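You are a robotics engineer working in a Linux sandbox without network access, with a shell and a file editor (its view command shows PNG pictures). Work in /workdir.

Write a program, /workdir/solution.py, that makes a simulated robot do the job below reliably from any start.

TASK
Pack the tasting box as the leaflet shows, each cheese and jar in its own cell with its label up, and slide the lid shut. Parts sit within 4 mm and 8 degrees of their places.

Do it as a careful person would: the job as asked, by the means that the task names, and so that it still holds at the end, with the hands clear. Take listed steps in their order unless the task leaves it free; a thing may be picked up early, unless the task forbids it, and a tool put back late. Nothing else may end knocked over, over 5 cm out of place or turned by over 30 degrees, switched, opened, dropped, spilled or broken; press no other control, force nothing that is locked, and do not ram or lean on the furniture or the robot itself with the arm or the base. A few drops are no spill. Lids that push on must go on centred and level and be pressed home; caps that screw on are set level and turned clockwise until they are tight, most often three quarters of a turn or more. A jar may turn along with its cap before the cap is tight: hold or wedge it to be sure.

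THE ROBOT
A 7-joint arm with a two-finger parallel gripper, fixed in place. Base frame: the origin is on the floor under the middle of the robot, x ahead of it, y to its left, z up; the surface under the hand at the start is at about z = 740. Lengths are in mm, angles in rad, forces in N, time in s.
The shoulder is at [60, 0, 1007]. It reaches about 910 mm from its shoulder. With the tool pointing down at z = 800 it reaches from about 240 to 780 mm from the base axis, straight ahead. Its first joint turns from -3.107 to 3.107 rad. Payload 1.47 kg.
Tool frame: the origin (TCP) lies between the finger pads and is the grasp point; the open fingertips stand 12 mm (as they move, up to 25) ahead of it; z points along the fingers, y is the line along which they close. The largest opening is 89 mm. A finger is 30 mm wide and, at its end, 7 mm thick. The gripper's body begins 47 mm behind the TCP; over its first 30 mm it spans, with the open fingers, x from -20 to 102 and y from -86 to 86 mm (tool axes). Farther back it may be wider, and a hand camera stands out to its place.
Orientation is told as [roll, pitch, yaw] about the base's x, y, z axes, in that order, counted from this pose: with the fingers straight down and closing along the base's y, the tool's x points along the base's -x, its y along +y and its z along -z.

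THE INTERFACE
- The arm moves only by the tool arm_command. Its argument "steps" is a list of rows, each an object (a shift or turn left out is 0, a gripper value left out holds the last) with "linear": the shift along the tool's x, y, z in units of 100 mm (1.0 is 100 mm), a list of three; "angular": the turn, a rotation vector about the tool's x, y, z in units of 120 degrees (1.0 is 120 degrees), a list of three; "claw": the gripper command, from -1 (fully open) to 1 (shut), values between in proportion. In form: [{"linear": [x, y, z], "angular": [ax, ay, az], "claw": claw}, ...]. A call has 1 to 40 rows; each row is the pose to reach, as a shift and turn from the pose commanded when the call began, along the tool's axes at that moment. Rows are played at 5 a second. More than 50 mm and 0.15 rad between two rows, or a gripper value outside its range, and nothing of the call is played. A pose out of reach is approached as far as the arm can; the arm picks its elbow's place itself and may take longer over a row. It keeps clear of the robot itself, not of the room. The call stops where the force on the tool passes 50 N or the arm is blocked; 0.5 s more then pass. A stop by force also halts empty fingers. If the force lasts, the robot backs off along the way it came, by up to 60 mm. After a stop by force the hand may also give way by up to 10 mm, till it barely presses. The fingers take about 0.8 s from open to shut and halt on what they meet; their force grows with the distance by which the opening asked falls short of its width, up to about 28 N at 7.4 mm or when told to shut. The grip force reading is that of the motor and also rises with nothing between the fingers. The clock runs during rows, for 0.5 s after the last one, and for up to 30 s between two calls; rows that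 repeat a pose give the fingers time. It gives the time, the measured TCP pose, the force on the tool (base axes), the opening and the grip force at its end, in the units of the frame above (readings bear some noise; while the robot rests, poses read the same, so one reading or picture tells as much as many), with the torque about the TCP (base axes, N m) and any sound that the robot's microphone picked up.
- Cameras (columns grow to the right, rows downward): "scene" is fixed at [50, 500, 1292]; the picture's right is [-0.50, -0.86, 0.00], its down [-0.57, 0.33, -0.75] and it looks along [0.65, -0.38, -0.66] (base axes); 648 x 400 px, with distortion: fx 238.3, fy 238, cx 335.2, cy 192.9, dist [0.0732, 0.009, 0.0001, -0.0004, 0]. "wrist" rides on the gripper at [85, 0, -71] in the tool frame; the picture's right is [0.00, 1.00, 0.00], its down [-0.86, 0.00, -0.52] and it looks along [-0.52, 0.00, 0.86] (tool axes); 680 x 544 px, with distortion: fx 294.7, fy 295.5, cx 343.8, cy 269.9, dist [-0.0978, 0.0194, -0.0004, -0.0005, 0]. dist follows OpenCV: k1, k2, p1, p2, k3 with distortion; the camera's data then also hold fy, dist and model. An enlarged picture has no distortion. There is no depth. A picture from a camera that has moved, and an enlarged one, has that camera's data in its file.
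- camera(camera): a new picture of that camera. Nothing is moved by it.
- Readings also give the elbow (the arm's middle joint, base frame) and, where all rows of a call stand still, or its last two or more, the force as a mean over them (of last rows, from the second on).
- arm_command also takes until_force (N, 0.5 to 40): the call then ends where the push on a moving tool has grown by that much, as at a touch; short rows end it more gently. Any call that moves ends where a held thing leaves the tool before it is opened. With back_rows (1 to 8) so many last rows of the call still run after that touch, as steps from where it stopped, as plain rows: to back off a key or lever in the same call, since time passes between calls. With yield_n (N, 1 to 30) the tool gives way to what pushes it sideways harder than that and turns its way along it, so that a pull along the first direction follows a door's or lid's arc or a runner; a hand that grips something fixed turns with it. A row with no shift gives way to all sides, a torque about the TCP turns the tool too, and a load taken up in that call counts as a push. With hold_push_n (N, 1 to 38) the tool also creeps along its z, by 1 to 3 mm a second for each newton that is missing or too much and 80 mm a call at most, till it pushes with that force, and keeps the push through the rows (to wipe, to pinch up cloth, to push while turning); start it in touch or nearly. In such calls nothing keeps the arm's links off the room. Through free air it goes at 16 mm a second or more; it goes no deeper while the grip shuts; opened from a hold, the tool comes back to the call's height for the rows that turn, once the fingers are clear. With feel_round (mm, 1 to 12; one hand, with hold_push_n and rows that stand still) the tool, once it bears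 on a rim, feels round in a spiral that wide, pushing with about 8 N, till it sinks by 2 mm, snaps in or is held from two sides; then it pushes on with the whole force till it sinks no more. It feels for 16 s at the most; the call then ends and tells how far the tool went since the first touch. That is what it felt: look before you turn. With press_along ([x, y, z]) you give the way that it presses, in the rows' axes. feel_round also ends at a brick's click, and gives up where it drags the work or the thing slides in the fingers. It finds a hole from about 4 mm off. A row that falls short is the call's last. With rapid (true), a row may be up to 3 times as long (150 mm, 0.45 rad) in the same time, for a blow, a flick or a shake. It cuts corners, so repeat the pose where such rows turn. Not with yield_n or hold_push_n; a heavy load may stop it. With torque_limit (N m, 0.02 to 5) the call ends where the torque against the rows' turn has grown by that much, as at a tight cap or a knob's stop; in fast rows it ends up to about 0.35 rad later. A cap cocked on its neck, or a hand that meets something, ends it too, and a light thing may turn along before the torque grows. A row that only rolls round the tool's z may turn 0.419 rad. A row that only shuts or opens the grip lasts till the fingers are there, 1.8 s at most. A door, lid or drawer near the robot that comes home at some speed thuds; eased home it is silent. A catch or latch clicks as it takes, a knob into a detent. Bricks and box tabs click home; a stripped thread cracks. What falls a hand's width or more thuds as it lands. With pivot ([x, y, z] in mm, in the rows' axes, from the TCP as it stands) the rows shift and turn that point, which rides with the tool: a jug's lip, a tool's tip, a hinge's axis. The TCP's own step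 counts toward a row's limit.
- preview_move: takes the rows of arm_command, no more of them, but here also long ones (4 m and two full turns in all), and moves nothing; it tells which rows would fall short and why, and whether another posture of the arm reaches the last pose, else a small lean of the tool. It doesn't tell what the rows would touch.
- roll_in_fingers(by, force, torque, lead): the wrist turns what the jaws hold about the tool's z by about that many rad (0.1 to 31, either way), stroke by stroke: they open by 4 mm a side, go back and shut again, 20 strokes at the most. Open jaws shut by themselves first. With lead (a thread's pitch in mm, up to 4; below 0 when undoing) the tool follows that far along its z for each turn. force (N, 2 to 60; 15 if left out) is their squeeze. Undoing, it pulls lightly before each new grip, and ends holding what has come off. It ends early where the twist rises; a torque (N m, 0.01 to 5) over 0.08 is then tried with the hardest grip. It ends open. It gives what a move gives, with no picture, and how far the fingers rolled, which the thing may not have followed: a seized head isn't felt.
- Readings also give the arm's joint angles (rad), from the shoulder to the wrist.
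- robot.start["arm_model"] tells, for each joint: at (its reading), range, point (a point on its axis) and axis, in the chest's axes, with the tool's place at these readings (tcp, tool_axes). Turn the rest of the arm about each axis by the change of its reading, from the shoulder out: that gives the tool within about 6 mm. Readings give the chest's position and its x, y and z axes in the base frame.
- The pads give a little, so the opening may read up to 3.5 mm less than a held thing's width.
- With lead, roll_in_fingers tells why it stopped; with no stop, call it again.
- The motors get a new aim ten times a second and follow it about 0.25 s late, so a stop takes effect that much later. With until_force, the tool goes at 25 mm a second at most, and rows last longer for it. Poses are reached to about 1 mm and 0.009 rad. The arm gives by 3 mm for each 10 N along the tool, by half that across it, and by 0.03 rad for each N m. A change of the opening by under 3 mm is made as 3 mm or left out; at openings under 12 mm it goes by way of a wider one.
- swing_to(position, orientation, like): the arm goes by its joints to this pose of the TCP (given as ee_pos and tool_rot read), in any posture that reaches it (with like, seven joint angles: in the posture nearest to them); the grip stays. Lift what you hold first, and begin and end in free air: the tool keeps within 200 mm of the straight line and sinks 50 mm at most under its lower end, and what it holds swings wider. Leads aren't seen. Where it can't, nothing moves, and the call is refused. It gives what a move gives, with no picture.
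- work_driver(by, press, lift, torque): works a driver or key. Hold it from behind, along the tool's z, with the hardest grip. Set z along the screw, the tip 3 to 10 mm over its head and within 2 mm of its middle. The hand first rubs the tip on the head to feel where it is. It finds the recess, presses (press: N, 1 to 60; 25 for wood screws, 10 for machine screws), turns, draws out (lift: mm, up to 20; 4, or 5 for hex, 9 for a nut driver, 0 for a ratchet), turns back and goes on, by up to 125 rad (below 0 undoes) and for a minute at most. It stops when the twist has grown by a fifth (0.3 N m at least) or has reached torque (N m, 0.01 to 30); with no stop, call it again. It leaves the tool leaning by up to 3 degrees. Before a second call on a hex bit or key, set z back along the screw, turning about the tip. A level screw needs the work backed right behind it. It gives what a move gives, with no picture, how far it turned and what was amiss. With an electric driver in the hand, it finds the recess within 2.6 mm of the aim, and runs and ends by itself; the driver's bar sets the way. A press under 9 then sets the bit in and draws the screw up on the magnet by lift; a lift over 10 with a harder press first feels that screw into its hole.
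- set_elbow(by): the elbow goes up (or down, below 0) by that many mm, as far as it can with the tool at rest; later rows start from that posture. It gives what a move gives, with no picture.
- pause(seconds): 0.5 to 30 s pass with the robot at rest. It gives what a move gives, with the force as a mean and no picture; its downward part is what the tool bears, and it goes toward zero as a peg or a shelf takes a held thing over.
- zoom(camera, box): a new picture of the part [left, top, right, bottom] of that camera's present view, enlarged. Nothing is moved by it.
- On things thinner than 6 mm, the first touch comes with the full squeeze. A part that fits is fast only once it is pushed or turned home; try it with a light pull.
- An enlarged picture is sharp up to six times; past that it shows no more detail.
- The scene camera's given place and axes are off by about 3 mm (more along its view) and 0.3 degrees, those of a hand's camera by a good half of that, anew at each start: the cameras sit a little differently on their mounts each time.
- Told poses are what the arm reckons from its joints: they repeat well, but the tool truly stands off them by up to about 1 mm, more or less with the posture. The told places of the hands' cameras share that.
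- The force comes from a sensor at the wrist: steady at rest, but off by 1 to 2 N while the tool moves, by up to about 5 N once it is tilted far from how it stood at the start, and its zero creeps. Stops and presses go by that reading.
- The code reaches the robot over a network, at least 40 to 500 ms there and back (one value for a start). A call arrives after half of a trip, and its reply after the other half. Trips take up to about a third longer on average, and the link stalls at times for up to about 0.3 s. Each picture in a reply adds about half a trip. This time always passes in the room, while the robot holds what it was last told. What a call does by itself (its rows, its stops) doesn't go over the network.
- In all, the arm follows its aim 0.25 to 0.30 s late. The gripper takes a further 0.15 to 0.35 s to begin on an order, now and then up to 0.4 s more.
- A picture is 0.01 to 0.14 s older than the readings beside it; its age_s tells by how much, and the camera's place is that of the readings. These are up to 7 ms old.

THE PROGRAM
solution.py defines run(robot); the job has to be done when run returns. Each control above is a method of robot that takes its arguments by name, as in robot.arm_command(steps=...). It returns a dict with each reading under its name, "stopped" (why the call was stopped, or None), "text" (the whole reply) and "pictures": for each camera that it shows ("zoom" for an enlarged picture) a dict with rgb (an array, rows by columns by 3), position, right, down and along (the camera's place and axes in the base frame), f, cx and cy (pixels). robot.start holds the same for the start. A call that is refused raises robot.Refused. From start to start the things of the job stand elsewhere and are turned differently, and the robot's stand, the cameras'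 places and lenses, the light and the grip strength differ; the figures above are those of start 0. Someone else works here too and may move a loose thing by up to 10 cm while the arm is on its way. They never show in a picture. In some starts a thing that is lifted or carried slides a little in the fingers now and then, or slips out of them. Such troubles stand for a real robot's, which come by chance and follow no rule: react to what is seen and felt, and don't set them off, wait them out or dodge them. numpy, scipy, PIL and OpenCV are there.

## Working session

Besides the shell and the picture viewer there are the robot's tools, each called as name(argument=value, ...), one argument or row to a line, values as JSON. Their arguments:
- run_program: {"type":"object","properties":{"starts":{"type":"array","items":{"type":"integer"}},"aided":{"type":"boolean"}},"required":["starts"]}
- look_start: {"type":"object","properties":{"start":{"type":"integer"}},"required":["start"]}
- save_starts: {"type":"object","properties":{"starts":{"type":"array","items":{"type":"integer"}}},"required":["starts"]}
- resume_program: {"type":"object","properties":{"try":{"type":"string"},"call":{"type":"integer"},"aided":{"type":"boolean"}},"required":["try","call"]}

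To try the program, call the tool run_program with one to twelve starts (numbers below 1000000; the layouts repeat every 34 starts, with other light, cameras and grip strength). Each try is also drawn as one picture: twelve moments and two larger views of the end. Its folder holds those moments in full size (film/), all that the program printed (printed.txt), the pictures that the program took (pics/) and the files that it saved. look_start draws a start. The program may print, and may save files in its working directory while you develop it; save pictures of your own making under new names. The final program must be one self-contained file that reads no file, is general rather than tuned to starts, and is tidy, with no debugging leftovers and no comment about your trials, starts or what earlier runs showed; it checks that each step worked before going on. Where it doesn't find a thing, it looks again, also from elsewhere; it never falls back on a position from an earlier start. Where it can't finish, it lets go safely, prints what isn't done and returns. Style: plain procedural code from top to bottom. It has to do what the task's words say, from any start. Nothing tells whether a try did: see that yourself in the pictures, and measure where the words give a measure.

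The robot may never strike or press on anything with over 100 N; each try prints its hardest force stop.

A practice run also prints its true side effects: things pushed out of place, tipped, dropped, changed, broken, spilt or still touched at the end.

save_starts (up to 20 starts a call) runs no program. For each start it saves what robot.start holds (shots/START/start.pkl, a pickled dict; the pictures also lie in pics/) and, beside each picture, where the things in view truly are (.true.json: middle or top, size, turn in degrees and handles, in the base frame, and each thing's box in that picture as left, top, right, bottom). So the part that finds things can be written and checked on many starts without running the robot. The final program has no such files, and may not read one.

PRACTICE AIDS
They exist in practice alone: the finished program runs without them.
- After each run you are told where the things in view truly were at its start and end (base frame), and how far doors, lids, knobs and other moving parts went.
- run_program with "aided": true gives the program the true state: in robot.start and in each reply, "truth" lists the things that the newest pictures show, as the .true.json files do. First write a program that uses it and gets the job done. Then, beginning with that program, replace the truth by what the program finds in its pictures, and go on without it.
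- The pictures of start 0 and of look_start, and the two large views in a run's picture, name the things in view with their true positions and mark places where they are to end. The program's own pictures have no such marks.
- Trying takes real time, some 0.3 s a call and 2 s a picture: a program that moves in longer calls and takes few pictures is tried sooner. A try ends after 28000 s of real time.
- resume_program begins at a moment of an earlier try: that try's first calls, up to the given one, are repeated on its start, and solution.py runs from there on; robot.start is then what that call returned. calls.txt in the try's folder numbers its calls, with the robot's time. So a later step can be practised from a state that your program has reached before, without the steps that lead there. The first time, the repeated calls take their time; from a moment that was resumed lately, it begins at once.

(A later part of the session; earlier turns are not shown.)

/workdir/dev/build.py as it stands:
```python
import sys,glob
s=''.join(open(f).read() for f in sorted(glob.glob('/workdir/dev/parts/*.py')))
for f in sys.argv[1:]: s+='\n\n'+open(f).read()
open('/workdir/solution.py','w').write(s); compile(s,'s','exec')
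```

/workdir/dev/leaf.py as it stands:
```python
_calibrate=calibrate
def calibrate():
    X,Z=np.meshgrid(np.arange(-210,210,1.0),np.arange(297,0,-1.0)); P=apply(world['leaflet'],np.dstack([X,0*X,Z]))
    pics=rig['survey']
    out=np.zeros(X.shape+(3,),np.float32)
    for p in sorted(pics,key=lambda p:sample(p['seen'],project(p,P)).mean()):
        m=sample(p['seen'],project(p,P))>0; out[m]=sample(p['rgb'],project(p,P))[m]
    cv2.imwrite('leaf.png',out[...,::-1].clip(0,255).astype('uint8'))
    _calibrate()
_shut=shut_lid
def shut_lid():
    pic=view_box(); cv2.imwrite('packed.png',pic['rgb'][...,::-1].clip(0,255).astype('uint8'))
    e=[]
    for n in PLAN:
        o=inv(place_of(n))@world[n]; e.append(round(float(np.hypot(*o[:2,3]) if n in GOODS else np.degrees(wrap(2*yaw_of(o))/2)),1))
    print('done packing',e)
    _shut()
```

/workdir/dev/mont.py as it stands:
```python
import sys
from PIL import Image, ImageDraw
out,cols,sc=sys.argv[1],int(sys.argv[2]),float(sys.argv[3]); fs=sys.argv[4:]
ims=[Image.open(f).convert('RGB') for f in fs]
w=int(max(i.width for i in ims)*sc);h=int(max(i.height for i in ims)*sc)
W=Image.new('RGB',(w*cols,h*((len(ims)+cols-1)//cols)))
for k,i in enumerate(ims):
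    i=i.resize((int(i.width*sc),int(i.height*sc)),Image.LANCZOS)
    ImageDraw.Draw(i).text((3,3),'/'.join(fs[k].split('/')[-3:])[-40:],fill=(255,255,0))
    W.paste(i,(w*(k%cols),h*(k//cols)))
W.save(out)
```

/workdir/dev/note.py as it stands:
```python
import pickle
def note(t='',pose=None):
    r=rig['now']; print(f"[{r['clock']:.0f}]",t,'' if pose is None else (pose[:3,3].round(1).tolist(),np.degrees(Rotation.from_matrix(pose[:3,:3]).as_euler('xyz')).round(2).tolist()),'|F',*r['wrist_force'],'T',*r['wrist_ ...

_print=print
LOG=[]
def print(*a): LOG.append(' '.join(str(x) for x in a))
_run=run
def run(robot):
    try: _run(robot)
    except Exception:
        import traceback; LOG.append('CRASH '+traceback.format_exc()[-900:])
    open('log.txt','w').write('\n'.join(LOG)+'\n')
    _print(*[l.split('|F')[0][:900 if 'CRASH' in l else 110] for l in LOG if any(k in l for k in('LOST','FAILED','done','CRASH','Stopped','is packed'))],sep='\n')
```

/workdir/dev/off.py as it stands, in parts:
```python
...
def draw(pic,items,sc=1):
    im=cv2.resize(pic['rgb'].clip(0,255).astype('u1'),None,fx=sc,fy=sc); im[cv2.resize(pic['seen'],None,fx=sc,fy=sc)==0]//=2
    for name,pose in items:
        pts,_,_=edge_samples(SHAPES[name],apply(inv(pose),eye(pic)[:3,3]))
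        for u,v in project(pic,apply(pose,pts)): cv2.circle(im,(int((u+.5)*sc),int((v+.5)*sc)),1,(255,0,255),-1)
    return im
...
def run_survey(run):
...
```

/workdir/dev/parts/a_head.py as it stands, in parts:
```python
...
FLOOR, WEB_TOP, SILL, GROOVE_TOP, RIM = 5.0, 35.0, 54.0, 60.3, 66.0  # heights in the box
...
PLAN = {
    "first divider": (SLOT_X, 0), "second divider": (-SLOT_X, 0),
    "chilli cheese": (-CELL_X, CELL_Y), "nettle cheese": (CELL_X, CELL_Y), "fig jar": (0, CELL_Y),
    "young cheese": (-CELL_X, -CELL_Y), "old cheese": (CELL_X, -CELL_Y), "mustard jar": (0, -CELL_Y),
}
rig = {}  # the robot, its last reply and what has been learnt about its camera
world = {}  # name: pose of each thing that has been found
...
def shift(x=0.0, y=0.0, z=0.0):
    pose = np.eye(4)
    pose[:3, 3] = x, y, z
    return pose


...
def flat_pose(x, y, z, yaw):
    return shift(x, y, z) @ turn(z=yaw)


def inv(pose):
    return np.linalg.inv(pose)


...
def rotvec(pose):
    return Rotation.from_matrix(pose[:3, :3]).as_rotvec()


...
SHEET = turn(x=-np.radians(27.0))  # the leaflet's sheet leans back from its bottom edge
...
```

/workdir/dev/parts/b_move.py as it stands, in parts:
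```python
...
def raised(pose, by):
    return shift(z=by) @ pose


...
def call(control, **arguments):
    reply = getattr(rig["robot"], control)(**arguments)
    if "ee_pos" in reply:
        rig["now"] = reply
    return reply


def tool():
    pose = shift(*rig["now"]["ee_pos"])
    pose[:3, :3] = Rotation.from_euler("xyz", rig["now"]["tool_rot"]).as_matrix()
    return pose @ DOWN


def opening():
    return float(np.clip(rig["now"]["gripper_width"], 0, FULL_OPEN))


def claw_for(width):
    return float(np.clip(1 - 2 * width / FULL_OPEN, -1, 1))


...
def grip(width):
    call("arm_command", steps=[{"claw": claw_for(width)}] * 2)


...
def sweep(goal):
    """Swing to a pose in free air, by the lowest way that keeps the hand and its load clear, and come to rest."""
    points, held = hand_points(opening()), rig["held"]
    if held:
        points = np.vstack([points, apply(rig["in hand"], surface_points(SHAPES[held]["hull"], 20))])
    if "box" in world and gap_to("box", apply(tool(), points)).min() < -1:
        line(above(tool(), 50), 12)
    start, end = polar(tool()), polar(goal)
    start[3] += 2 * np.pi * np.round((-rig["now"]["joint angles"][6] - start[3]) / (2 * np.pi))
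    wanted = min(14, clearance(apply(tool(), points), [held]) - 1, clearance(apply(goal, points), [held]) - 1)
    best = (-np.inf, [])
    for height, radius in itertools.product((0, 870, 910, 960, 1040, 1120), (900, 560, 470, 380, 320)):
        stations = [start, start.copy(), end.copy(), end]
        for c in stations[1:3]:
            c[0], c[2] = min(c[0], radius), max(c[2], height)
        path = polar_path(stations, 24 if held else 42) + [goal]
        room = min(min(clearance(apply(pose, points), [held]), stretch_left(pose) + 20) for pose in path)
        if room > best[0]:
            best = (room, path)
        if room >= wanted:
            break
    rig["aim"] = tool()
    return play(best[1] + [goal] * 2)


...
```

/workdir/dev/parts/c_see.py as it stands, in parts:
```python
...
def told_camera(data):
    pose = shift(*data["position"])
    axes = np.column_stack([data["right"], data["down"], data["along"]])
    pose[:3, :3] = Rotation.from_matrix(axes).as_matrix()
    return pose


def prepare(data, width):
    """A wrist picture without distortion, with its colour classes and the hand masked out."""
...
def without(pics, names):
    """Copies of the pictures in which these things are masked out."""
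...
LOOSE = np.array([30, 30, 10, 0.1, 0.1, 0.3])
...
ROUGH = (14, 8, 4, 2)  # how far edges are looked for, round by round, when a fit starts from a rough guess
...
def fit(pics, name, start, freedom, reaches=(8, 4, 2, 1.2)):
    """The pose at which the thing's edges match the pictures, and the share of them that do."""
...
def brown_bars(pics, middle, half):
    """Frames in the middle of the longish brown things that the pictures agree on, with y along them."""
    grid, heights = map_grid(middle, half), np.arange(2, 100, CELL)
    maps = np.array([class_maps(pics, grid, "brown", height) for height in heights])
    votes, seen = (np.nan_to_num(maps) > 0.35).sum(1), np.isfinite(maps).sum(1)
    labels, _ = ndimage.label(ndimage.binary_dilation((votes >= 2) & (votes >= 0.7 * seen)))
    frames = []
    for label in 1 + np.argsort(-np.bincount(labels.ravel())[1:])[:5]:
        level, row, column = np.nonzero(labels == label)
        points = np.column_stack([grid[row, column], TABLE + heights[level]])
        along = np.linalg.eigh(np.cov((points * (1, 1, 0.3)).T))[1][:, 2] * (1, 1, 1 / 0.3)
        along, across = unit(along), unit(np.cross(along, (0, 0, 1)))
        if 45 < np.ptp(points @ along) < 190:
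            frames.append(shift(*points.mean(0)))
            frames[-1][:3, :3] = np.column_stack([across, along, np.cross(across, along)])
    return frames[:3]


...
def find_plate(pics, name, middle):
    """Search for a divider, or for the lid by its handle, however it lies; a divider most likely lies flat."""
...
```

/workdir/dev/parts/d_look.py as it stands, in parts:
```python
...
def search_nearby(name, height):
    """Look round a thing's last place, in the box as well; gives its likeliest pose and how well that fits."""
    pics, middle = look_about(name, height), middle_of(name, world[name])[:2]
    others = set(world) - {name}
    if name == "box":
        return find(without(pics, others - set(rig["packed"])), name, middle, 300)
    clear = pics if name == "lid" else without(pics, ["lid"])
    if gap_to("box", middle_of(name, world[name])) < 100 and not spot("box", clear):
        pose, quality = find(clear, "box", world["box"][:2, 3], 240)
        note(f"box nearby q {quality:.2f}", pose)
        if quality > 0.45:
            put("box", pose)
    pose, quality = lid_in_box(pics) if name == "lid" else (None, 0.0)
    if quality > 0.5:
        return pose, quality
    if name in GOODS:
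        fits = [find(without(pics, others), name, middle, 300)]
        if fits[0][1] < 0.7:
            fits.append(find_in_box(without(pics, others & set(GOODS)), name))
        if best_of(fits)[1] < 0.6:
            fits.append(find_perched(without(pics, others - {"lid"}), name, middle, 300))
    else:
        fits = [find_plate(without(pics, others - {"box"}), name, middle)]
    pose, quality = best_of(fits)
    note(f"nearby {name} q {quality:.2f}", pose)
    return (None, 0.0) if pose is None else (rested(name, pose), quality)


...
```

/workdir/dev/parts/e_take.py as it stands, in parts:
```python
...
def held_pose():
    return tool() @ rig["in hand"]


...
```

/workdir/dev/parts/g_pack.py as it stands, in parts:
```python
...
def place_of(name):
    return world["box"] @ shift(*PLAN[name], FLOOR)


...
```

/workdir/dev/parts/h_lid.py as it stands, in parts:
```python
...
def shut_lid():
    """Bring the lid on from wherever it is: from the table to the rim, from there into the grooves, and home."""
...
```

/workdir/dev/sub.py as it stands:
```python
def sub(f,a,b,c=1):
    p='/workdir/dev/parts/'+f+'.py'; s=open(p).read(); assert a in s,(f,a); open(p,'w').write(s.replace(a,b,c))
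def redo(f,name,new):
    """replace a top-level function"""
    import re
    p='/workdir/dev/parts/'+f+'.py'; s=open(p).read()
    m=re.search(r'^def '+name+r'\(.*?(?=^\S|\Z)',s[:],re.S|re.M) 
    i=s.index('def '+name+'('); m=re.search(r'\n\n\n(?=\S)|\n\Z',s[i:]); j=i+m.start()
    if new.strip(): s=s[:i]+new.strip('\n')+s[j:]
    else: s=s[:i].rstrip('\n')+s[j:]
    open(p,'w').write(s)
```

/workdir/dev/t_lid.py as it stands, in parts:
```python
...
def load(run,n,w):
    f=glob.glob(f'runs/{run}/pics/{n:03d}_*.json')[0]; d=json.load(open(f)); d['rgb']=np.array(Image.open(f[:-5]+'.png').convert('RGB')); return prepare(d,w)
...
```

```bash
cd /workdir && sed -n '/done packing/,$p' runs/060_start111/log.txt | cut -c1-170; tail -12 runs/060_start108/log.txt | cut -c1-170; ls runs/060_start111/pics | grep png | tail -22 | tr '\n' ' '; python3 dev/mont.py dev/m.png 4 0.62 $(ls runs/060_start111/pics/*.png | tail -16 | head -8) $(ls runs/060_start108/pics/*.png | tail -4)
```

```text
done packing [0.1, 0.1, 1.2, 2.0, 1.7, 0.5, 0.5, 0.5]
[504] take lid [241.02, -0.55, 782.2, -1.43, 0.04, 0.01]  |F 0.2 -0.3 0.3 T 0.07 0.03 -0.01 w 49.9 0.1  
[509] spot lid q 0.98 moved 4.2 ([345.9, -161.6, 749.4], [-8.24, 0.2, 156.44]) |F 0.7 -0.3 0.0 T 0.06 0.11 0.0 w 88.8 0.0  
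[538] stop stopped in row 36: the held thing left the tool; the commanded pose is now the measured one  |F 0.5 -0.1 0.2 T 0.04 0.07 -0.01 w 0.0 17.7 stopped in row 36: th
[538] LOST lid ([406.3, 110.5, 836.5], [-0.5, 0.51, 82.02]) |F 0.5 -0.1 0.2 T 0.04 0.07 -0.01 w 0.0 17.7 stopped in row 36: the held thing left the tool; the command 
[556] slid box 0.54 -> 0.54 by 0  |F 0.5 -0.2 0.0 T 0.04 0.09 0.0 w 88.8 0.1  
[556] spot box q 0.54 moved 0.4 ([420.8, 147.0, 739.9], [-0.02, -0.0, 78.63]) |F 0.5 -0.2 0.0 T 0.04 0.09 0.0 w 88.8 0.1  
[556] lid q 0.00 ([4.0, -0.0, 54.0], [-0.0, 0.0, 0.0]) |F 0.5 -0.2 0.0 T 0.04 0.09 0.0 w 88.8 0.1  
[556] nearby lid q 0.22 ([434.3, 263.8, 849.1], [36.83, 12.94, -111.71]) |F 0.5 -0.2 0.0 T 0.04 0.09 0.0 w 88.8 0.1  
[583] found lid 0.00  |F 0.3 -0.5 0.4 T 0.1 0.05 0.03 w 88.8 0.0  
[612] found lid 0.00  |F 0.0 -0.5 -0.2 T 0.06 0.01 0.02 w 88.8 0.1  
[640] stop fell short  |F 0.5 -0.2 -0.1 T 0.06 0.06 0.01 w 88.8 0.3  
[640] elbow refused  |F 0.5 -0.2 -0.1 T 0.06 0.06 0.01 w 88.8 0.3  
[659] found lid 0.00  |F 0.5 -0.2 0.0 T 0.04 0.06 -0.05 w 88.8 0.1  
[694] slid box 0.54 -> 0.54 by 0  |F 0.2 -0.2 0.1 T 0.04 0.03 0.0 w 88.8 0.1  
[694] spot box q 0.54 moved 0.2 ([420.9, 146.9, 739.9], [-0.02, 0.0, 78.65]) |F 0.2 -0.2 0.1 T 0.04 0.03 0.0 w 88.8 0.1  
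[694] lid q 0.03 ([-0.6, -0.5, 54.0], [-0.0, -0.0, 1.45]) |F 0.2 -0.2 0.1 T 0.04 0.03 0.0 w 88.8 0.1  
[694] nearby lid q 0.18 ([434.3, 269.0, 841.9], [34.33, 9.28, -108.17]) |F 0.2 -0.2 0.1 T 0.04 0.03 0.0 w 88.8 0.1  
Stopped: the lid is not to be seen.
Not done: the lid is not shut.
[220] elbow refused  |F -0.4 0.2 0.2 T -0.01 -0.05 0.03 w 88.7 0.1  
[220] found chilli cheese 0.07 ([-490.8, -296.6, 740.0], [-0.0, 0.0, -0.0]) |F -0.4 0.2 0.2 T -0.01 -0.05 0.03 w 88.7 0.1  
[226] elbow refused  |F -0.6 -0.3 0.5 T 0.07 -0.08 0.03 w 88.7 0.1  
[247] found chilli cheese 0.00  |F -0.2 -0.2 0.0 T 0.03 -0.01 -0.01 w 88.7 0.1  
[286] stop fell short  |F -0.4 -0.1 -0.1 T 0.03 -0.02 -0.02 w 88.7 0.0  
[286] elbow refused  |F -0.4 -0.1 -0.1 T 0.03 -0.02 -0.02 w 88.7 0.0  
[303] found chilli cheese 0.00  |F -0.6 -0.1 -0.2 T 0.01 -0.05 0.01 w 88.7 0.1  
[345] any way [  48. -153.  774.] standing 0.13 leaning 0.21 lying 0.19  |F -0.5 -0.5 -0.5 T 0.08 -0.05 0.01 w 88.7 0.0  
[345] any way [132. -99. 774.] standing 0.16 leaning 0.23 lying 0.08  |F -0.5 -0.5 -0.5 T 0.08 -0.05 0.01 w 88.7 0.0  
[345] nearby chilli cheese q 0.19 ([29.3, -161.6, 727.6], [52.68, -63.99, -51.67]) |F -0.5 -0.5 -0.5 T 0.08 -0.05 0.01 w 88.7 0.0  
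Stopped: the chilli cheese is not to be seen.
Not done: the chilli cheese is not in its place; the nettle cheese is not in its place; the fig jar is not in its place; the young cheese is not in its place; the old che
355_wrist.png 357_wrist.png 359_wrist.png 362_wrist.png 364_wrist.png 366_wrist.png 368_wrist.png 372_wrist.png 375_wrist.png 377_wrist.png 380_wrist.png 382_wrist.png 385_wrist.png 388_wrist.png 391_wrist.png 395_wrist.png 398_wrist.png 400_wrist.png 405_wrist.png 407_wrist.png 410_wrist.png 412_wrist.png 
```

View /workdir/dev/m.png

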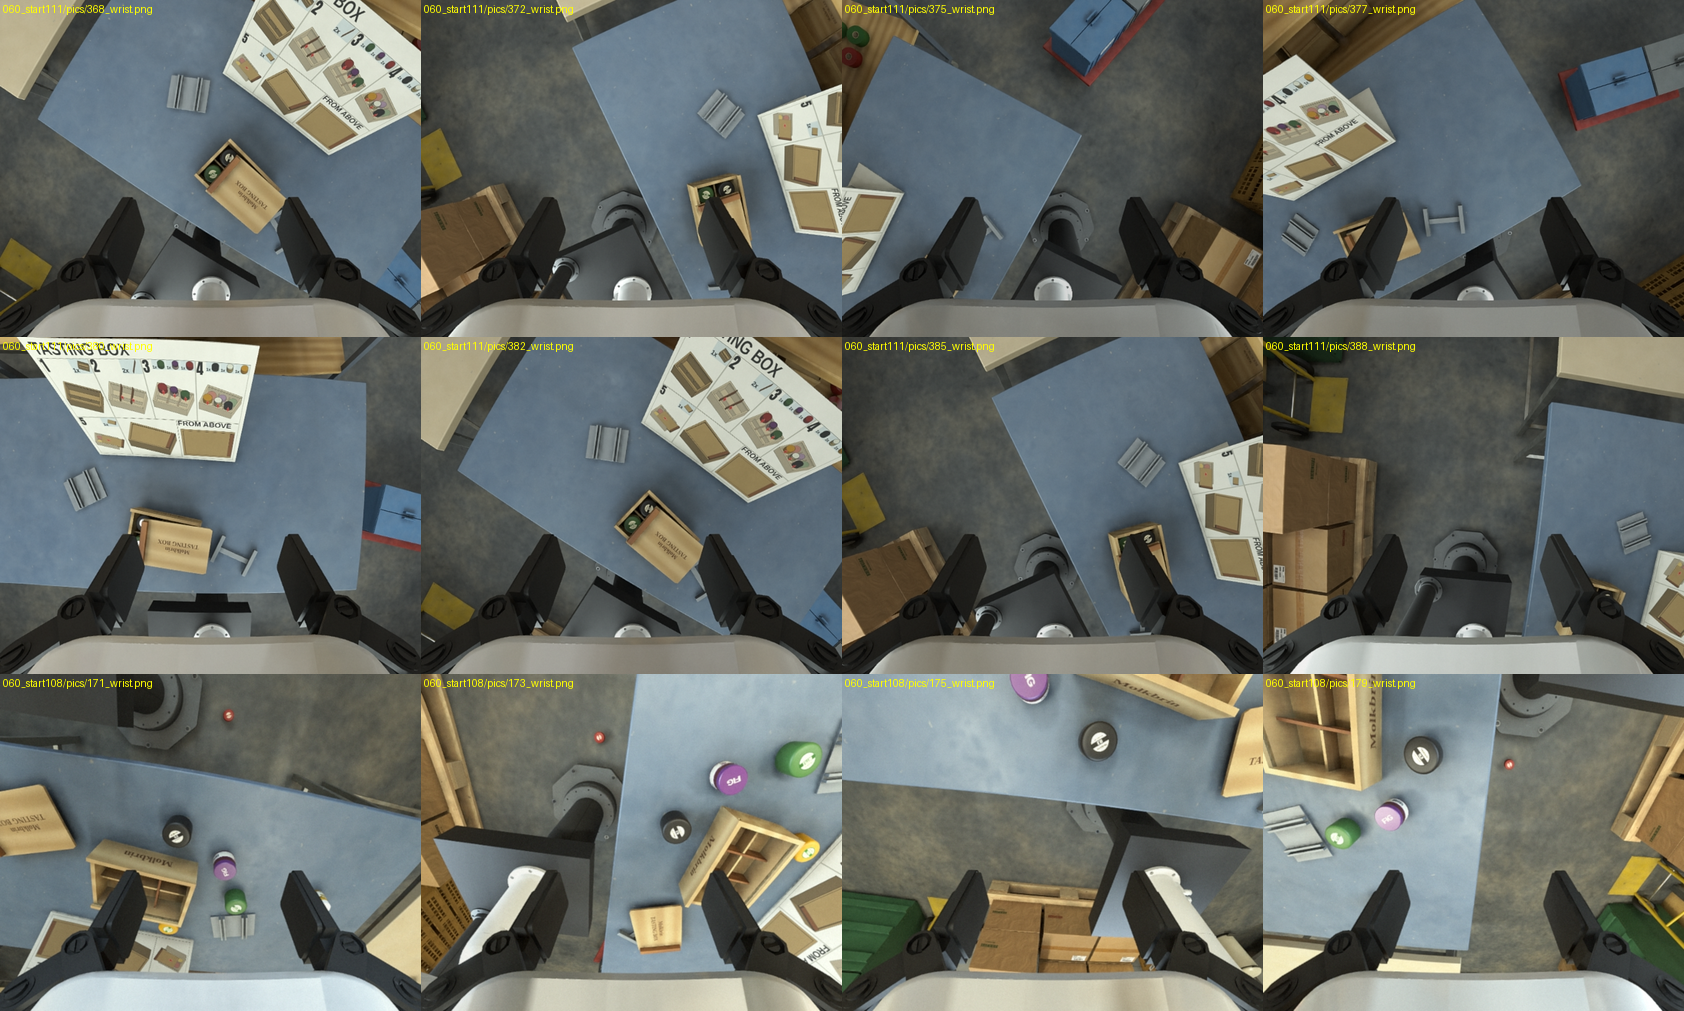

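```bash
cd /workdir && grep -n "" runs/060_start111/calls.txt | sed -n '322,345p' | cut -c1-120; for f in runs/060_start111/pics/3[2-5]*.json; do python3 -c "
import json,sys;d=json.load(open('$f'));print('$f'[-14:],[round(v) for v in d['position']])"; done; cat dev/t_lid.py | head -30
```

```text
322:322 592.4 s camera
323:323 595.1 s arm_command
324:324 595.2 s camera
325:325 597.9 s arm_command
326:326 598.0 s camera
327:327 600.8 s arm_command
328:328 602.5 s swing_to
329:329 602.5 s camera
330:330 609.4 s arm_command
331:331 611.5 s swing_to
332:332 611.7 s camera
333:333 621.2 s arm_command
334:334 621.3 s camera
335:335 624.1 s arm_command
336:336 625.7 s swing_to
337:337 625.8 s camera
338:338 628.5 s arm_command
339:339 628.8 s camera
340:340 631.5 s arm_command
341:341 633.1 s swing_to
342:342 633.2 s camera
343:343 635.9 s arm_command
344:344 636.0 s camera
345:345 639.5 s arm_command
/322_zoom.json [384, 70, 1026]
/324_zoom.json [386, 70, 1026]
/328_zoom.json [229, -212, 1021]
/330_zoom.json [227, -212, 920]
336_wrist.json [230, -210, 849]
345_wrist.json [329, 146, 1021]
347_wrist.json [445, 186, 1021]
350_wrist.json [481, 71, 1020]
352_wrist.json [365, 37, 1021]
355_wrist.json [452, 125, 1302]
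357_wrist.json [329, 311, 1303]
359_wrist.json [461, -98, 1305]
exec(open('/workdir/dev/off.py').read())
import json
st=pickle.load(open('runs/009_start29/state.pkl','rb')); rig.update(st['rig']); world.update(st['world'])
def load(run,n,w):
    f=glob.glob(f'runs/{run}/pics/{n:03d}_*.json')[0]; d=json.load(open(f)); d['rgb']=np.array(Image.open(f[:-5]+'.png').convert('RGB')); return prepare(d,w)
if __name__=='__main__':
    pics=[load('009_start29',n,88.8) for n in (354,357)]
    pose,q=fit(pics,'lid',world['lid'],LOOSE); print(q,pose[:3,3])
    ims=[draw(p,[('lid',pose)],2) for p in pics]
    p=load('009_start29',369,16); ims.append(draw(p,[('lid',p['tool']@(inv(pics[0]['tool'])@pics[0]['tool'])@rig['in hand'])],2))
    Image.fromarray(ims[1][200:900,100:500]).save('dev/a.png'); Image.fromarray(ims[2][:,:]).save('dev/b.png')
    Image.fromarray(np.hstack([ims[0][:,:700],ims[1][:,100:500],ims[2][:,:800]])).save('dev/m.png')
```

```bash
cd /workdir && cat > dev/t_lid2.py <<'E'
exec(open('/workdir/dev/off.py').read())
def note(t='',p=None): print(t,'' if p is None else (p[:3,3].round(1),np.degrees(Rotation.from_matrix(p[:3,:3]).as_euler('xyz')).round(1)))
run='060_start111'
run_survey(run)
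rig['mount error']=shift(0,0,0)
pics=[prepare(load(f'runs/{run}/pics/{n}_wrist.png'),88.8) for n in (345,347,350,352)]
world['box']=flat_pose(420.8,147,740,np.radians(78.63)); world['lid']=flat_pose(406.3,110.5,740,np.radians(82))
for b in brown_bars(pics,(406,110),260): note('bar',b)
p,q=find_plate(pics,'lid',(406,110)); note(f'plate {q:.2f}',p)
p,q=fit(pics,'lid',raised(world['lid'],RIM),LOOSE,ROUGH); note(f'direct {q:.2f}',p)
ims=[cv2.resize(draw(pic,[('lid',p)]),None,fx=.6,fy=.6) for pic in pics]
ims2=[cv2.resize(np.dstack([pic['class']['brown']*5,pic['class']['wood']*5,pic['class']['table']*2]),None,fx=.6,fy=.6) for pic in pics]
Image.fromarray(np.vstack([np.hstack(ims),np.hstack(ims2)])).save('dev/m.png')
E
python3 dev/t_lid2.py
```

```text
bar (array([423. , 204.1, 799.4]), array([ 8.9,  0. , 88.9]))
bar (array([659.4, 119.5, 816.9]), array([  61.5,    0. , -176.9]))
plate 0.48 (array([407.1, 108.3, 805.1]), array([ 1.5,  0.5, 81.9]))
direct 0.40 (array([403.7, 108.6, 804.1]), array([-0.9,  1.3, 82. ]))
```

View /workdir/dev/m.png

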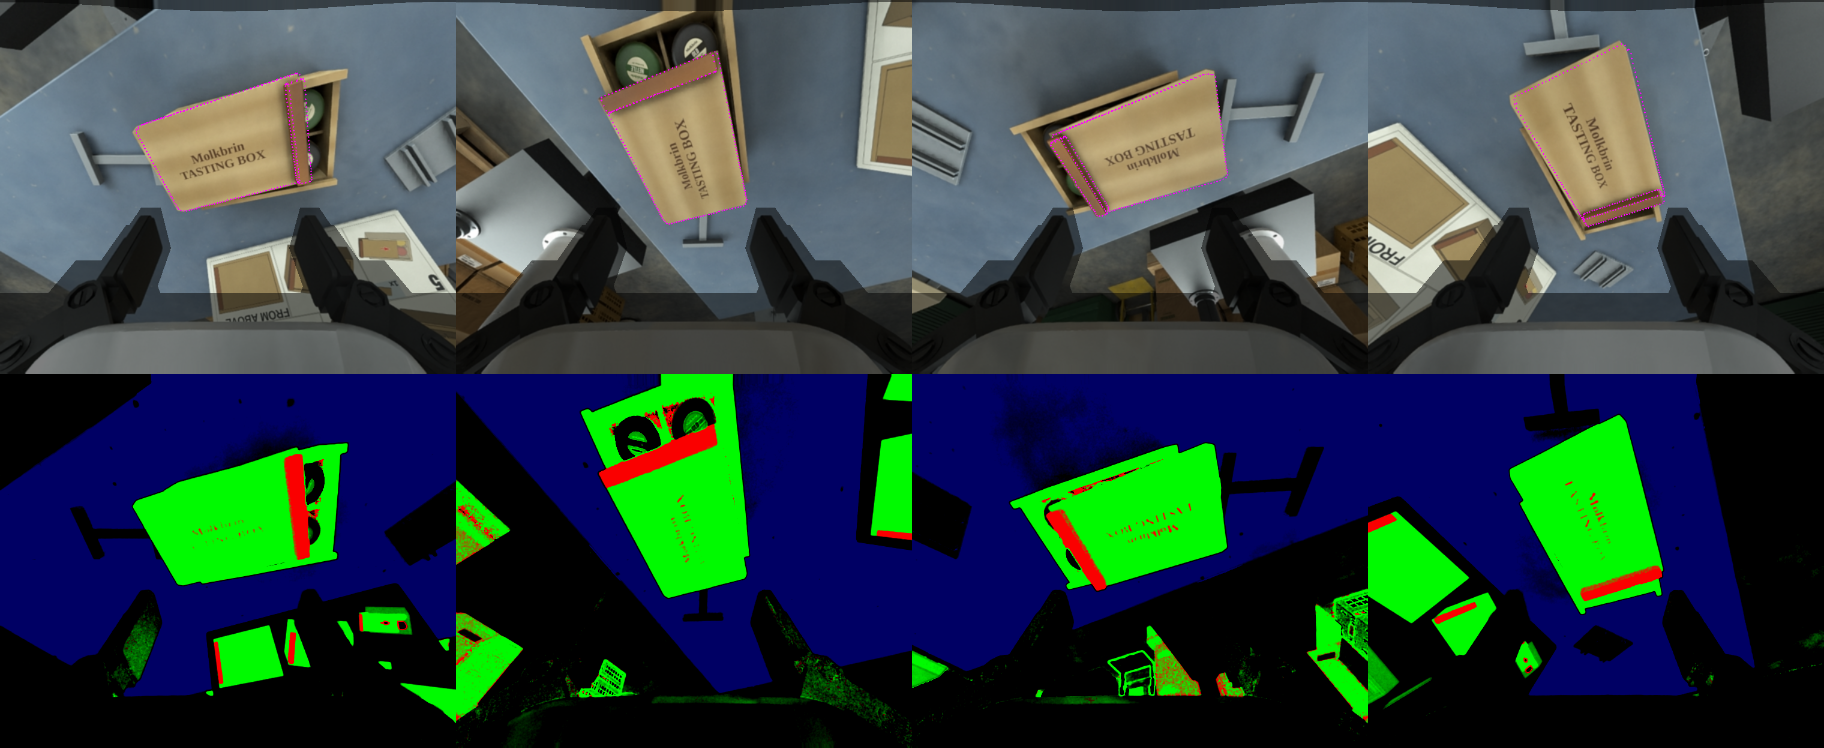

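```bash
cd /workdir && cat > dev/e.py <<'E'
exec(open('/workdir/dev/sub.py').read())
sub('d_look','''        fits = [find_plate(without(pics, others - {"box"}), name, middle)]
''','''        beneath = {"box", *(rig["packed"] if name == "lid" else [])}
        fits = [find_plate(without(pics, others - beneath), name, middle)]
''')
sub('c_see','''    for label in 1 + np.argsort(-np.bincount(labels.ravel())[1:])[:5]:''','''    for label in 1 + np.argsort(-np.bincount(labels.ravel())[1:])[:6]:''')
sub('c_see','return frames[:3]','return frames[:4]')
sub('b_move','''    best = (-np.inf, [])
    for height, radius in itertools.product((0, 870, 910, 960, 1040, 1120), (900, 560, 470, 380, 320)):
''','''    ways, best = list(itertools.product((0, 870, 910, 960, 1040, 1120), (900, 560, 470, 380, 320))), (-np.inf, [])
    if held:  # a way that is drawn in towards the robot may take the load past the table's edge
        ways.sort(key=lambda way: (way[0] > 910, -way[1]))
    for height, radius in ways:
''')
E
python3 dev/e.py; cat dev/x18.py dev/x18a.py; grep -n "53[0-9]\.\|54[0-9]\." runs/060_start111/calls.txt | head
```

```text
# resume with some parts packed and one lost
def _run(robot):
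    rig.update(robot=robot,now=robot.start,held=None, packed=[], lost=set(), blocked=[],jams=0); rig["lens"]=call("camera",camera="wrist")["pictures"]["wrist"]
    rig.update({"aim": tool(), "mount": inv(tool()) @ told_camera(rig["lens"]), "mount error": np.eye(4)})
    line(above(tool(),TABLE+300-tool()[2,3]),25); grip(FULL_OPEN)
    world['box']=flat_pose(*BOX)
    for n in PACKED: world[n]=place_of(n); rig['packed'].append(n)
    if LOST: world[LOST[0]]=shift(*LOST[1:],TABLE); rig['packed'].append(LOST[0])
    look_round(['box','leaflet','lid']+[n for n in PLAN if n not in rig['packed']])
    if LOST: rig['packed'].remove(LOST[0])
    calibrate()
    if LOST: find_again(LOST[0])
    try:
        for n in PLAN:
            if n not in PACKED: pack(n)
        print('done amiss',put_right()); shut_lid(); print('done')
    except RuntimeError as e: print('Stopped',e)
BOX=(545,111,740,np.radians(176)); PACKED=list(PLAN)[:3]; LOST=('nettle cheese',485,76)
_pack=pack; _dw=draw_from_wall; N=[0]
def draw_from_wall(n):
    N[0]+=1
    if N[0]>3: raise RuntimeError('enough')
    _dw(n)
def pack(n):
    _pack(n); raise RuntimeError('ok')
300:300 537.6 s arm_command
301:301 539.7 s arm_command
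302:302 541.1 s swing_to
303:303 543.1 s arm_command
304:304 543.2 s camera
305:305 547.1 s arm_command
306:306 547.2 s camera
```

```bash
cd /workdir && grep calibrated runs/060_start111/log.txt | cut -c1-80; cat > dev/x21.py <<'E'
def _run(robot):
    rig.update(robot=robot,now=robot.start,held=None, packed=[], lost=set(), blocked=[],jams=0); rig["lens"]=call("camera",camera="wrist")["pictures"]["wrist"]
    rig.update({"aim": tool(), "mount": inv(tool()) @ told_camera(rig["lens"]), "mount error": shift(*MOUNT)})
    world['box']=flat_pose(420.8,147,740,np.radians(78.63)); world['lid']=flat_pose(406.3,110.5,740,np.radians(82))
    world['leaflet']=flat_pose(662,148,740,np.radians(-93))@SHEET
    for n in PLAN: world[n]=place_of(n); rig['packed'].append(n)
    rig['lost'].add('lid')
    try: shut_lid(); print('done')
    except RuntimeError as e: print('Stopped',e)
E
echo "MOUNT=$(grep calibrated runs/060_start111/log.txt | sed 's/.*calibrated //; s/ rms.*//')" >> dev/x21.py; tail -1 dev/x21.py; python3 dev/build.py dev/note.py dev/x21.py
```

```text
[67] calibrated [1.3, -0.1, 1.0] rms 0.22 n 4  |F 0.2 0.4 0.5 T -0.05 0.03 0.0 w
MOUNT=[1.3, -0.1, 1.0]
```

resume_program(
  try="runs/060_start111",
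  call=300,
)

```text
start 111: the program ran to its end; ended at 638 s after 58 calls; force stops 0; side effects: none; picture: runs/061_start111/film.png
truly, at the start (base frame, mm): open tasting box middle [419.0, 147.0, 773.0], turned 79.0 degrees; cross divider middle [549.0, 438.0, 761.0], turned -65.0 degrees; cross divider middle [574.0, 383.0, 761.0], turned -65.0 degrees; baby chilli cheese middle [283.0, 248.0, 760.0], turned -15.0 degrees; mini fig jam jar middle [267.0, 510.0, 762.0], turned -102.0 degrees; baby nettle cheese middle [569.0, 196.0, 760.0], turned -139.0 degrees; baby young cheese middle [411.0, 582.0, 760.0], turned -148.0 degrees; mini mustard jar middle [394.0, 399.0, 762.0], turned 29.0 degrees; baby old cheese middle [313.0, 378.0, 760.0], turned 18.0 degrees; sliding box lid middle [345.0, -163.0, 759.0], turned 156.0 degrees
truly, at the end (base frame, mm): open tasting box middle [415.0, 118.0, 773.0], turned 79.0 degrees; sliding box lid middle [416.0, 122.0, 803.0], turned 79.0 degrees; lid rest middle [361.0, -64.0, 747.0], turned -115.0 degrees; leaflet middle [757.0, 143.0, 873.0], turned -93.0 degrees; divider block middle [562.0, 410.0, 748.0], turned -65.0 degrees
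done
```

```bash
cd /workdir && cat runs/061*/log.txt | sed 's/|F.*//' | cut -c1-150
```

```text
[557] slid box 0.34 -> 0.35 by 0  
[557] spot box q 0.34 moved 0.8 ([420.1, 146.7, 740.0], [0.0, 0.0, 78.32]) 
[557] box nearby q 0.32 ([420.2, 146.9, 740.0], [0.0, 0.0, 78.29]) 
[557] lid q 0.00 ([4.0, 0.0, 54.0], [0.0, 0.0, 0.0]) 
[557] nearby lid q 0.50 ([404.9, 107.6, 804.3], [-0.38, 0.46, 82.07]) 
[557] take lid [406.44, 0.5, 835.12, -0.64, -0.01, -0.0]  
[588] nose slid [-0.4, -0.2, -0.0] ([99.1, -7.3, 83.1], [-0.32, -0.23, 4.85]) 
[605] entry push -0.10 held down 0.187  
[608] entry box q 0.90 ([-26.0, 0.7, -0.0], [-0.0, 0.0, -0.02]) 
[616] stroke 6 push 0.14  
[620] stroke -26 push -0.20  
[623] stroke -57 push -0.06  
[626] stroke -89 push -0.33  
[634] pushed along q 0.71 ([0.3, -1.0, -0.0], [-0.0, -0.0, 0.1]) 
[638] lid q 0.93 ([3.3, -1.3, 54.0], [0.0, 0.0, -0.19]) 
done
```

```bash
cd /workdir; cat dev/inject.py; echo ------; cat dev/x12.py; echo -----; grep -h LOST runs/0[45]*/log.txt runs/060*/log.txt | sed 's/|F.*//' | awk '{print $3,$4}' | sed 's/ (.*//' | sort | uniq -c
```

```text
# practice only: opens the fingers at a chosen point of a carry, to rehearse the recovery
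_travel=travel
DROPS={}
def travel(goal):
    name=rig['held']
    if name and DROPS.get(name):
        share,*rest=DROPS[name].pop(0)
        if share is not None:
            a,b=polar(tool()),polar(goal)
            p=from_polar(a+(b-a)*share)
            if rest: p=shift(*rest[0][:3])@nudged(p,np.array([0,0,0,*rest[0][3:]]))
            _travel(p); w=opening()
            grip(w+25); grip(max(w-3,0)); note('INJECTED '+name,inv(world['box'])@held_pose())
            return 'left'
    return _travel(goal)
_find_again=find_again
def find_again(name):
    try: _find_again(name)
    finally:
        r=call('camera',camera='wrist')
        tr=r.get('truth') or []
        tr=tr['things'] if isinstance(tr,dict) else tr
        key=name.split()[name in DIVIDERS]
        note('TRUTH '+str([(t['centre'],t['yaw'],t['tilt']) for t in tr if key in t['name'] and 'block' not in t['name']])+' est '+str(middle_of(name,world[name]).round(1).tolist())+f' tilt {np.degrees(tilt_of(world[name])):.0f}')
------
def _run(robot):
    begin(robot)
    look_round(["box","leaflet","lid",*PLAN])
    calibrate()
    rng=np.random.default_rng(int(abs(robot.start['ee_pos'][0])*10))
    mid=(world[DIVIDERS[1]]-world[DIVIDERS[0]])[:3,3]
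    r=lambda s:(*(mid*s+rng.normal(0,5,3)),*rng.normal(0,0.12,3))
    DROPS.update({DIVIDERS[0]:[(0.0,r(0.5)),(0.0,r(-0.4))]})
    pack(DIVIDERS[0]); pack(DIVIDERS[1])
    print('done')
-----
      9 chilli cheese
      4 fig jar
      2 first divider
      7 lid
      3 mustard jar
     10 nettle cheese
     11 old cheese
      6 second divider
     11 young cheese
```

```bash
cd /workdir && cat > dev/x22.py <<'E'
# practice only: opens the fingers at a random row of a carry, to rehearse the recovery
_play=play; ARM={}
def play(poses,width=None,**o):
    name=rig['held']
    if name and ARM.get(name) is not None and 'hold_push_n' not in o and rig['now']['finger_force']>1.5:
        k=ARM[name]
        if k>=len(poses): ARM[name]-=len(poses)
        else:
            ARM[name]=None
            if k>12:
                s=_play(poses[:k-12],width,**o)
                if s: return s
                poses,k=poses[k-12:],12
            w=opening(); rows=[]; poses=poses[:k+3]
            for i,pose in enumerate(poses):
                step=inv(rig['aim'])@pose
                rows.append({"linear":(step[:3,3]/100).tolist(),"angular":(rotvec(step)/np.radians(120)).tolist()})
                if i>=k: rows[-1]['claw']=claw_for(w+14)
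            call('arm_command',steps=rows,**o); rig['aim']=tool()
            grip(w+14); grip(w-4 if w>20 else 0); note('INJECTED '+name,inv(world['box'])@held_pose())
            return 'left'
    return _play(poses,width,**o)
_begin=begin
def begin(robot):
    _begin(robot)
    rng=np.random.default_rng(int(abs(robot.start['pictures']['wrist']['f'])*1000))
    for n in rng.choice([*PLAN],3,replace=False): ARM[str(n)]=int(rng.integers(6,60))
    ARM['lid']=int(rng.integers(6,90))
E
python3 dev/build.py dev/note.py dev/leaf.py dev/x22.py
```

```text
(no output)
```

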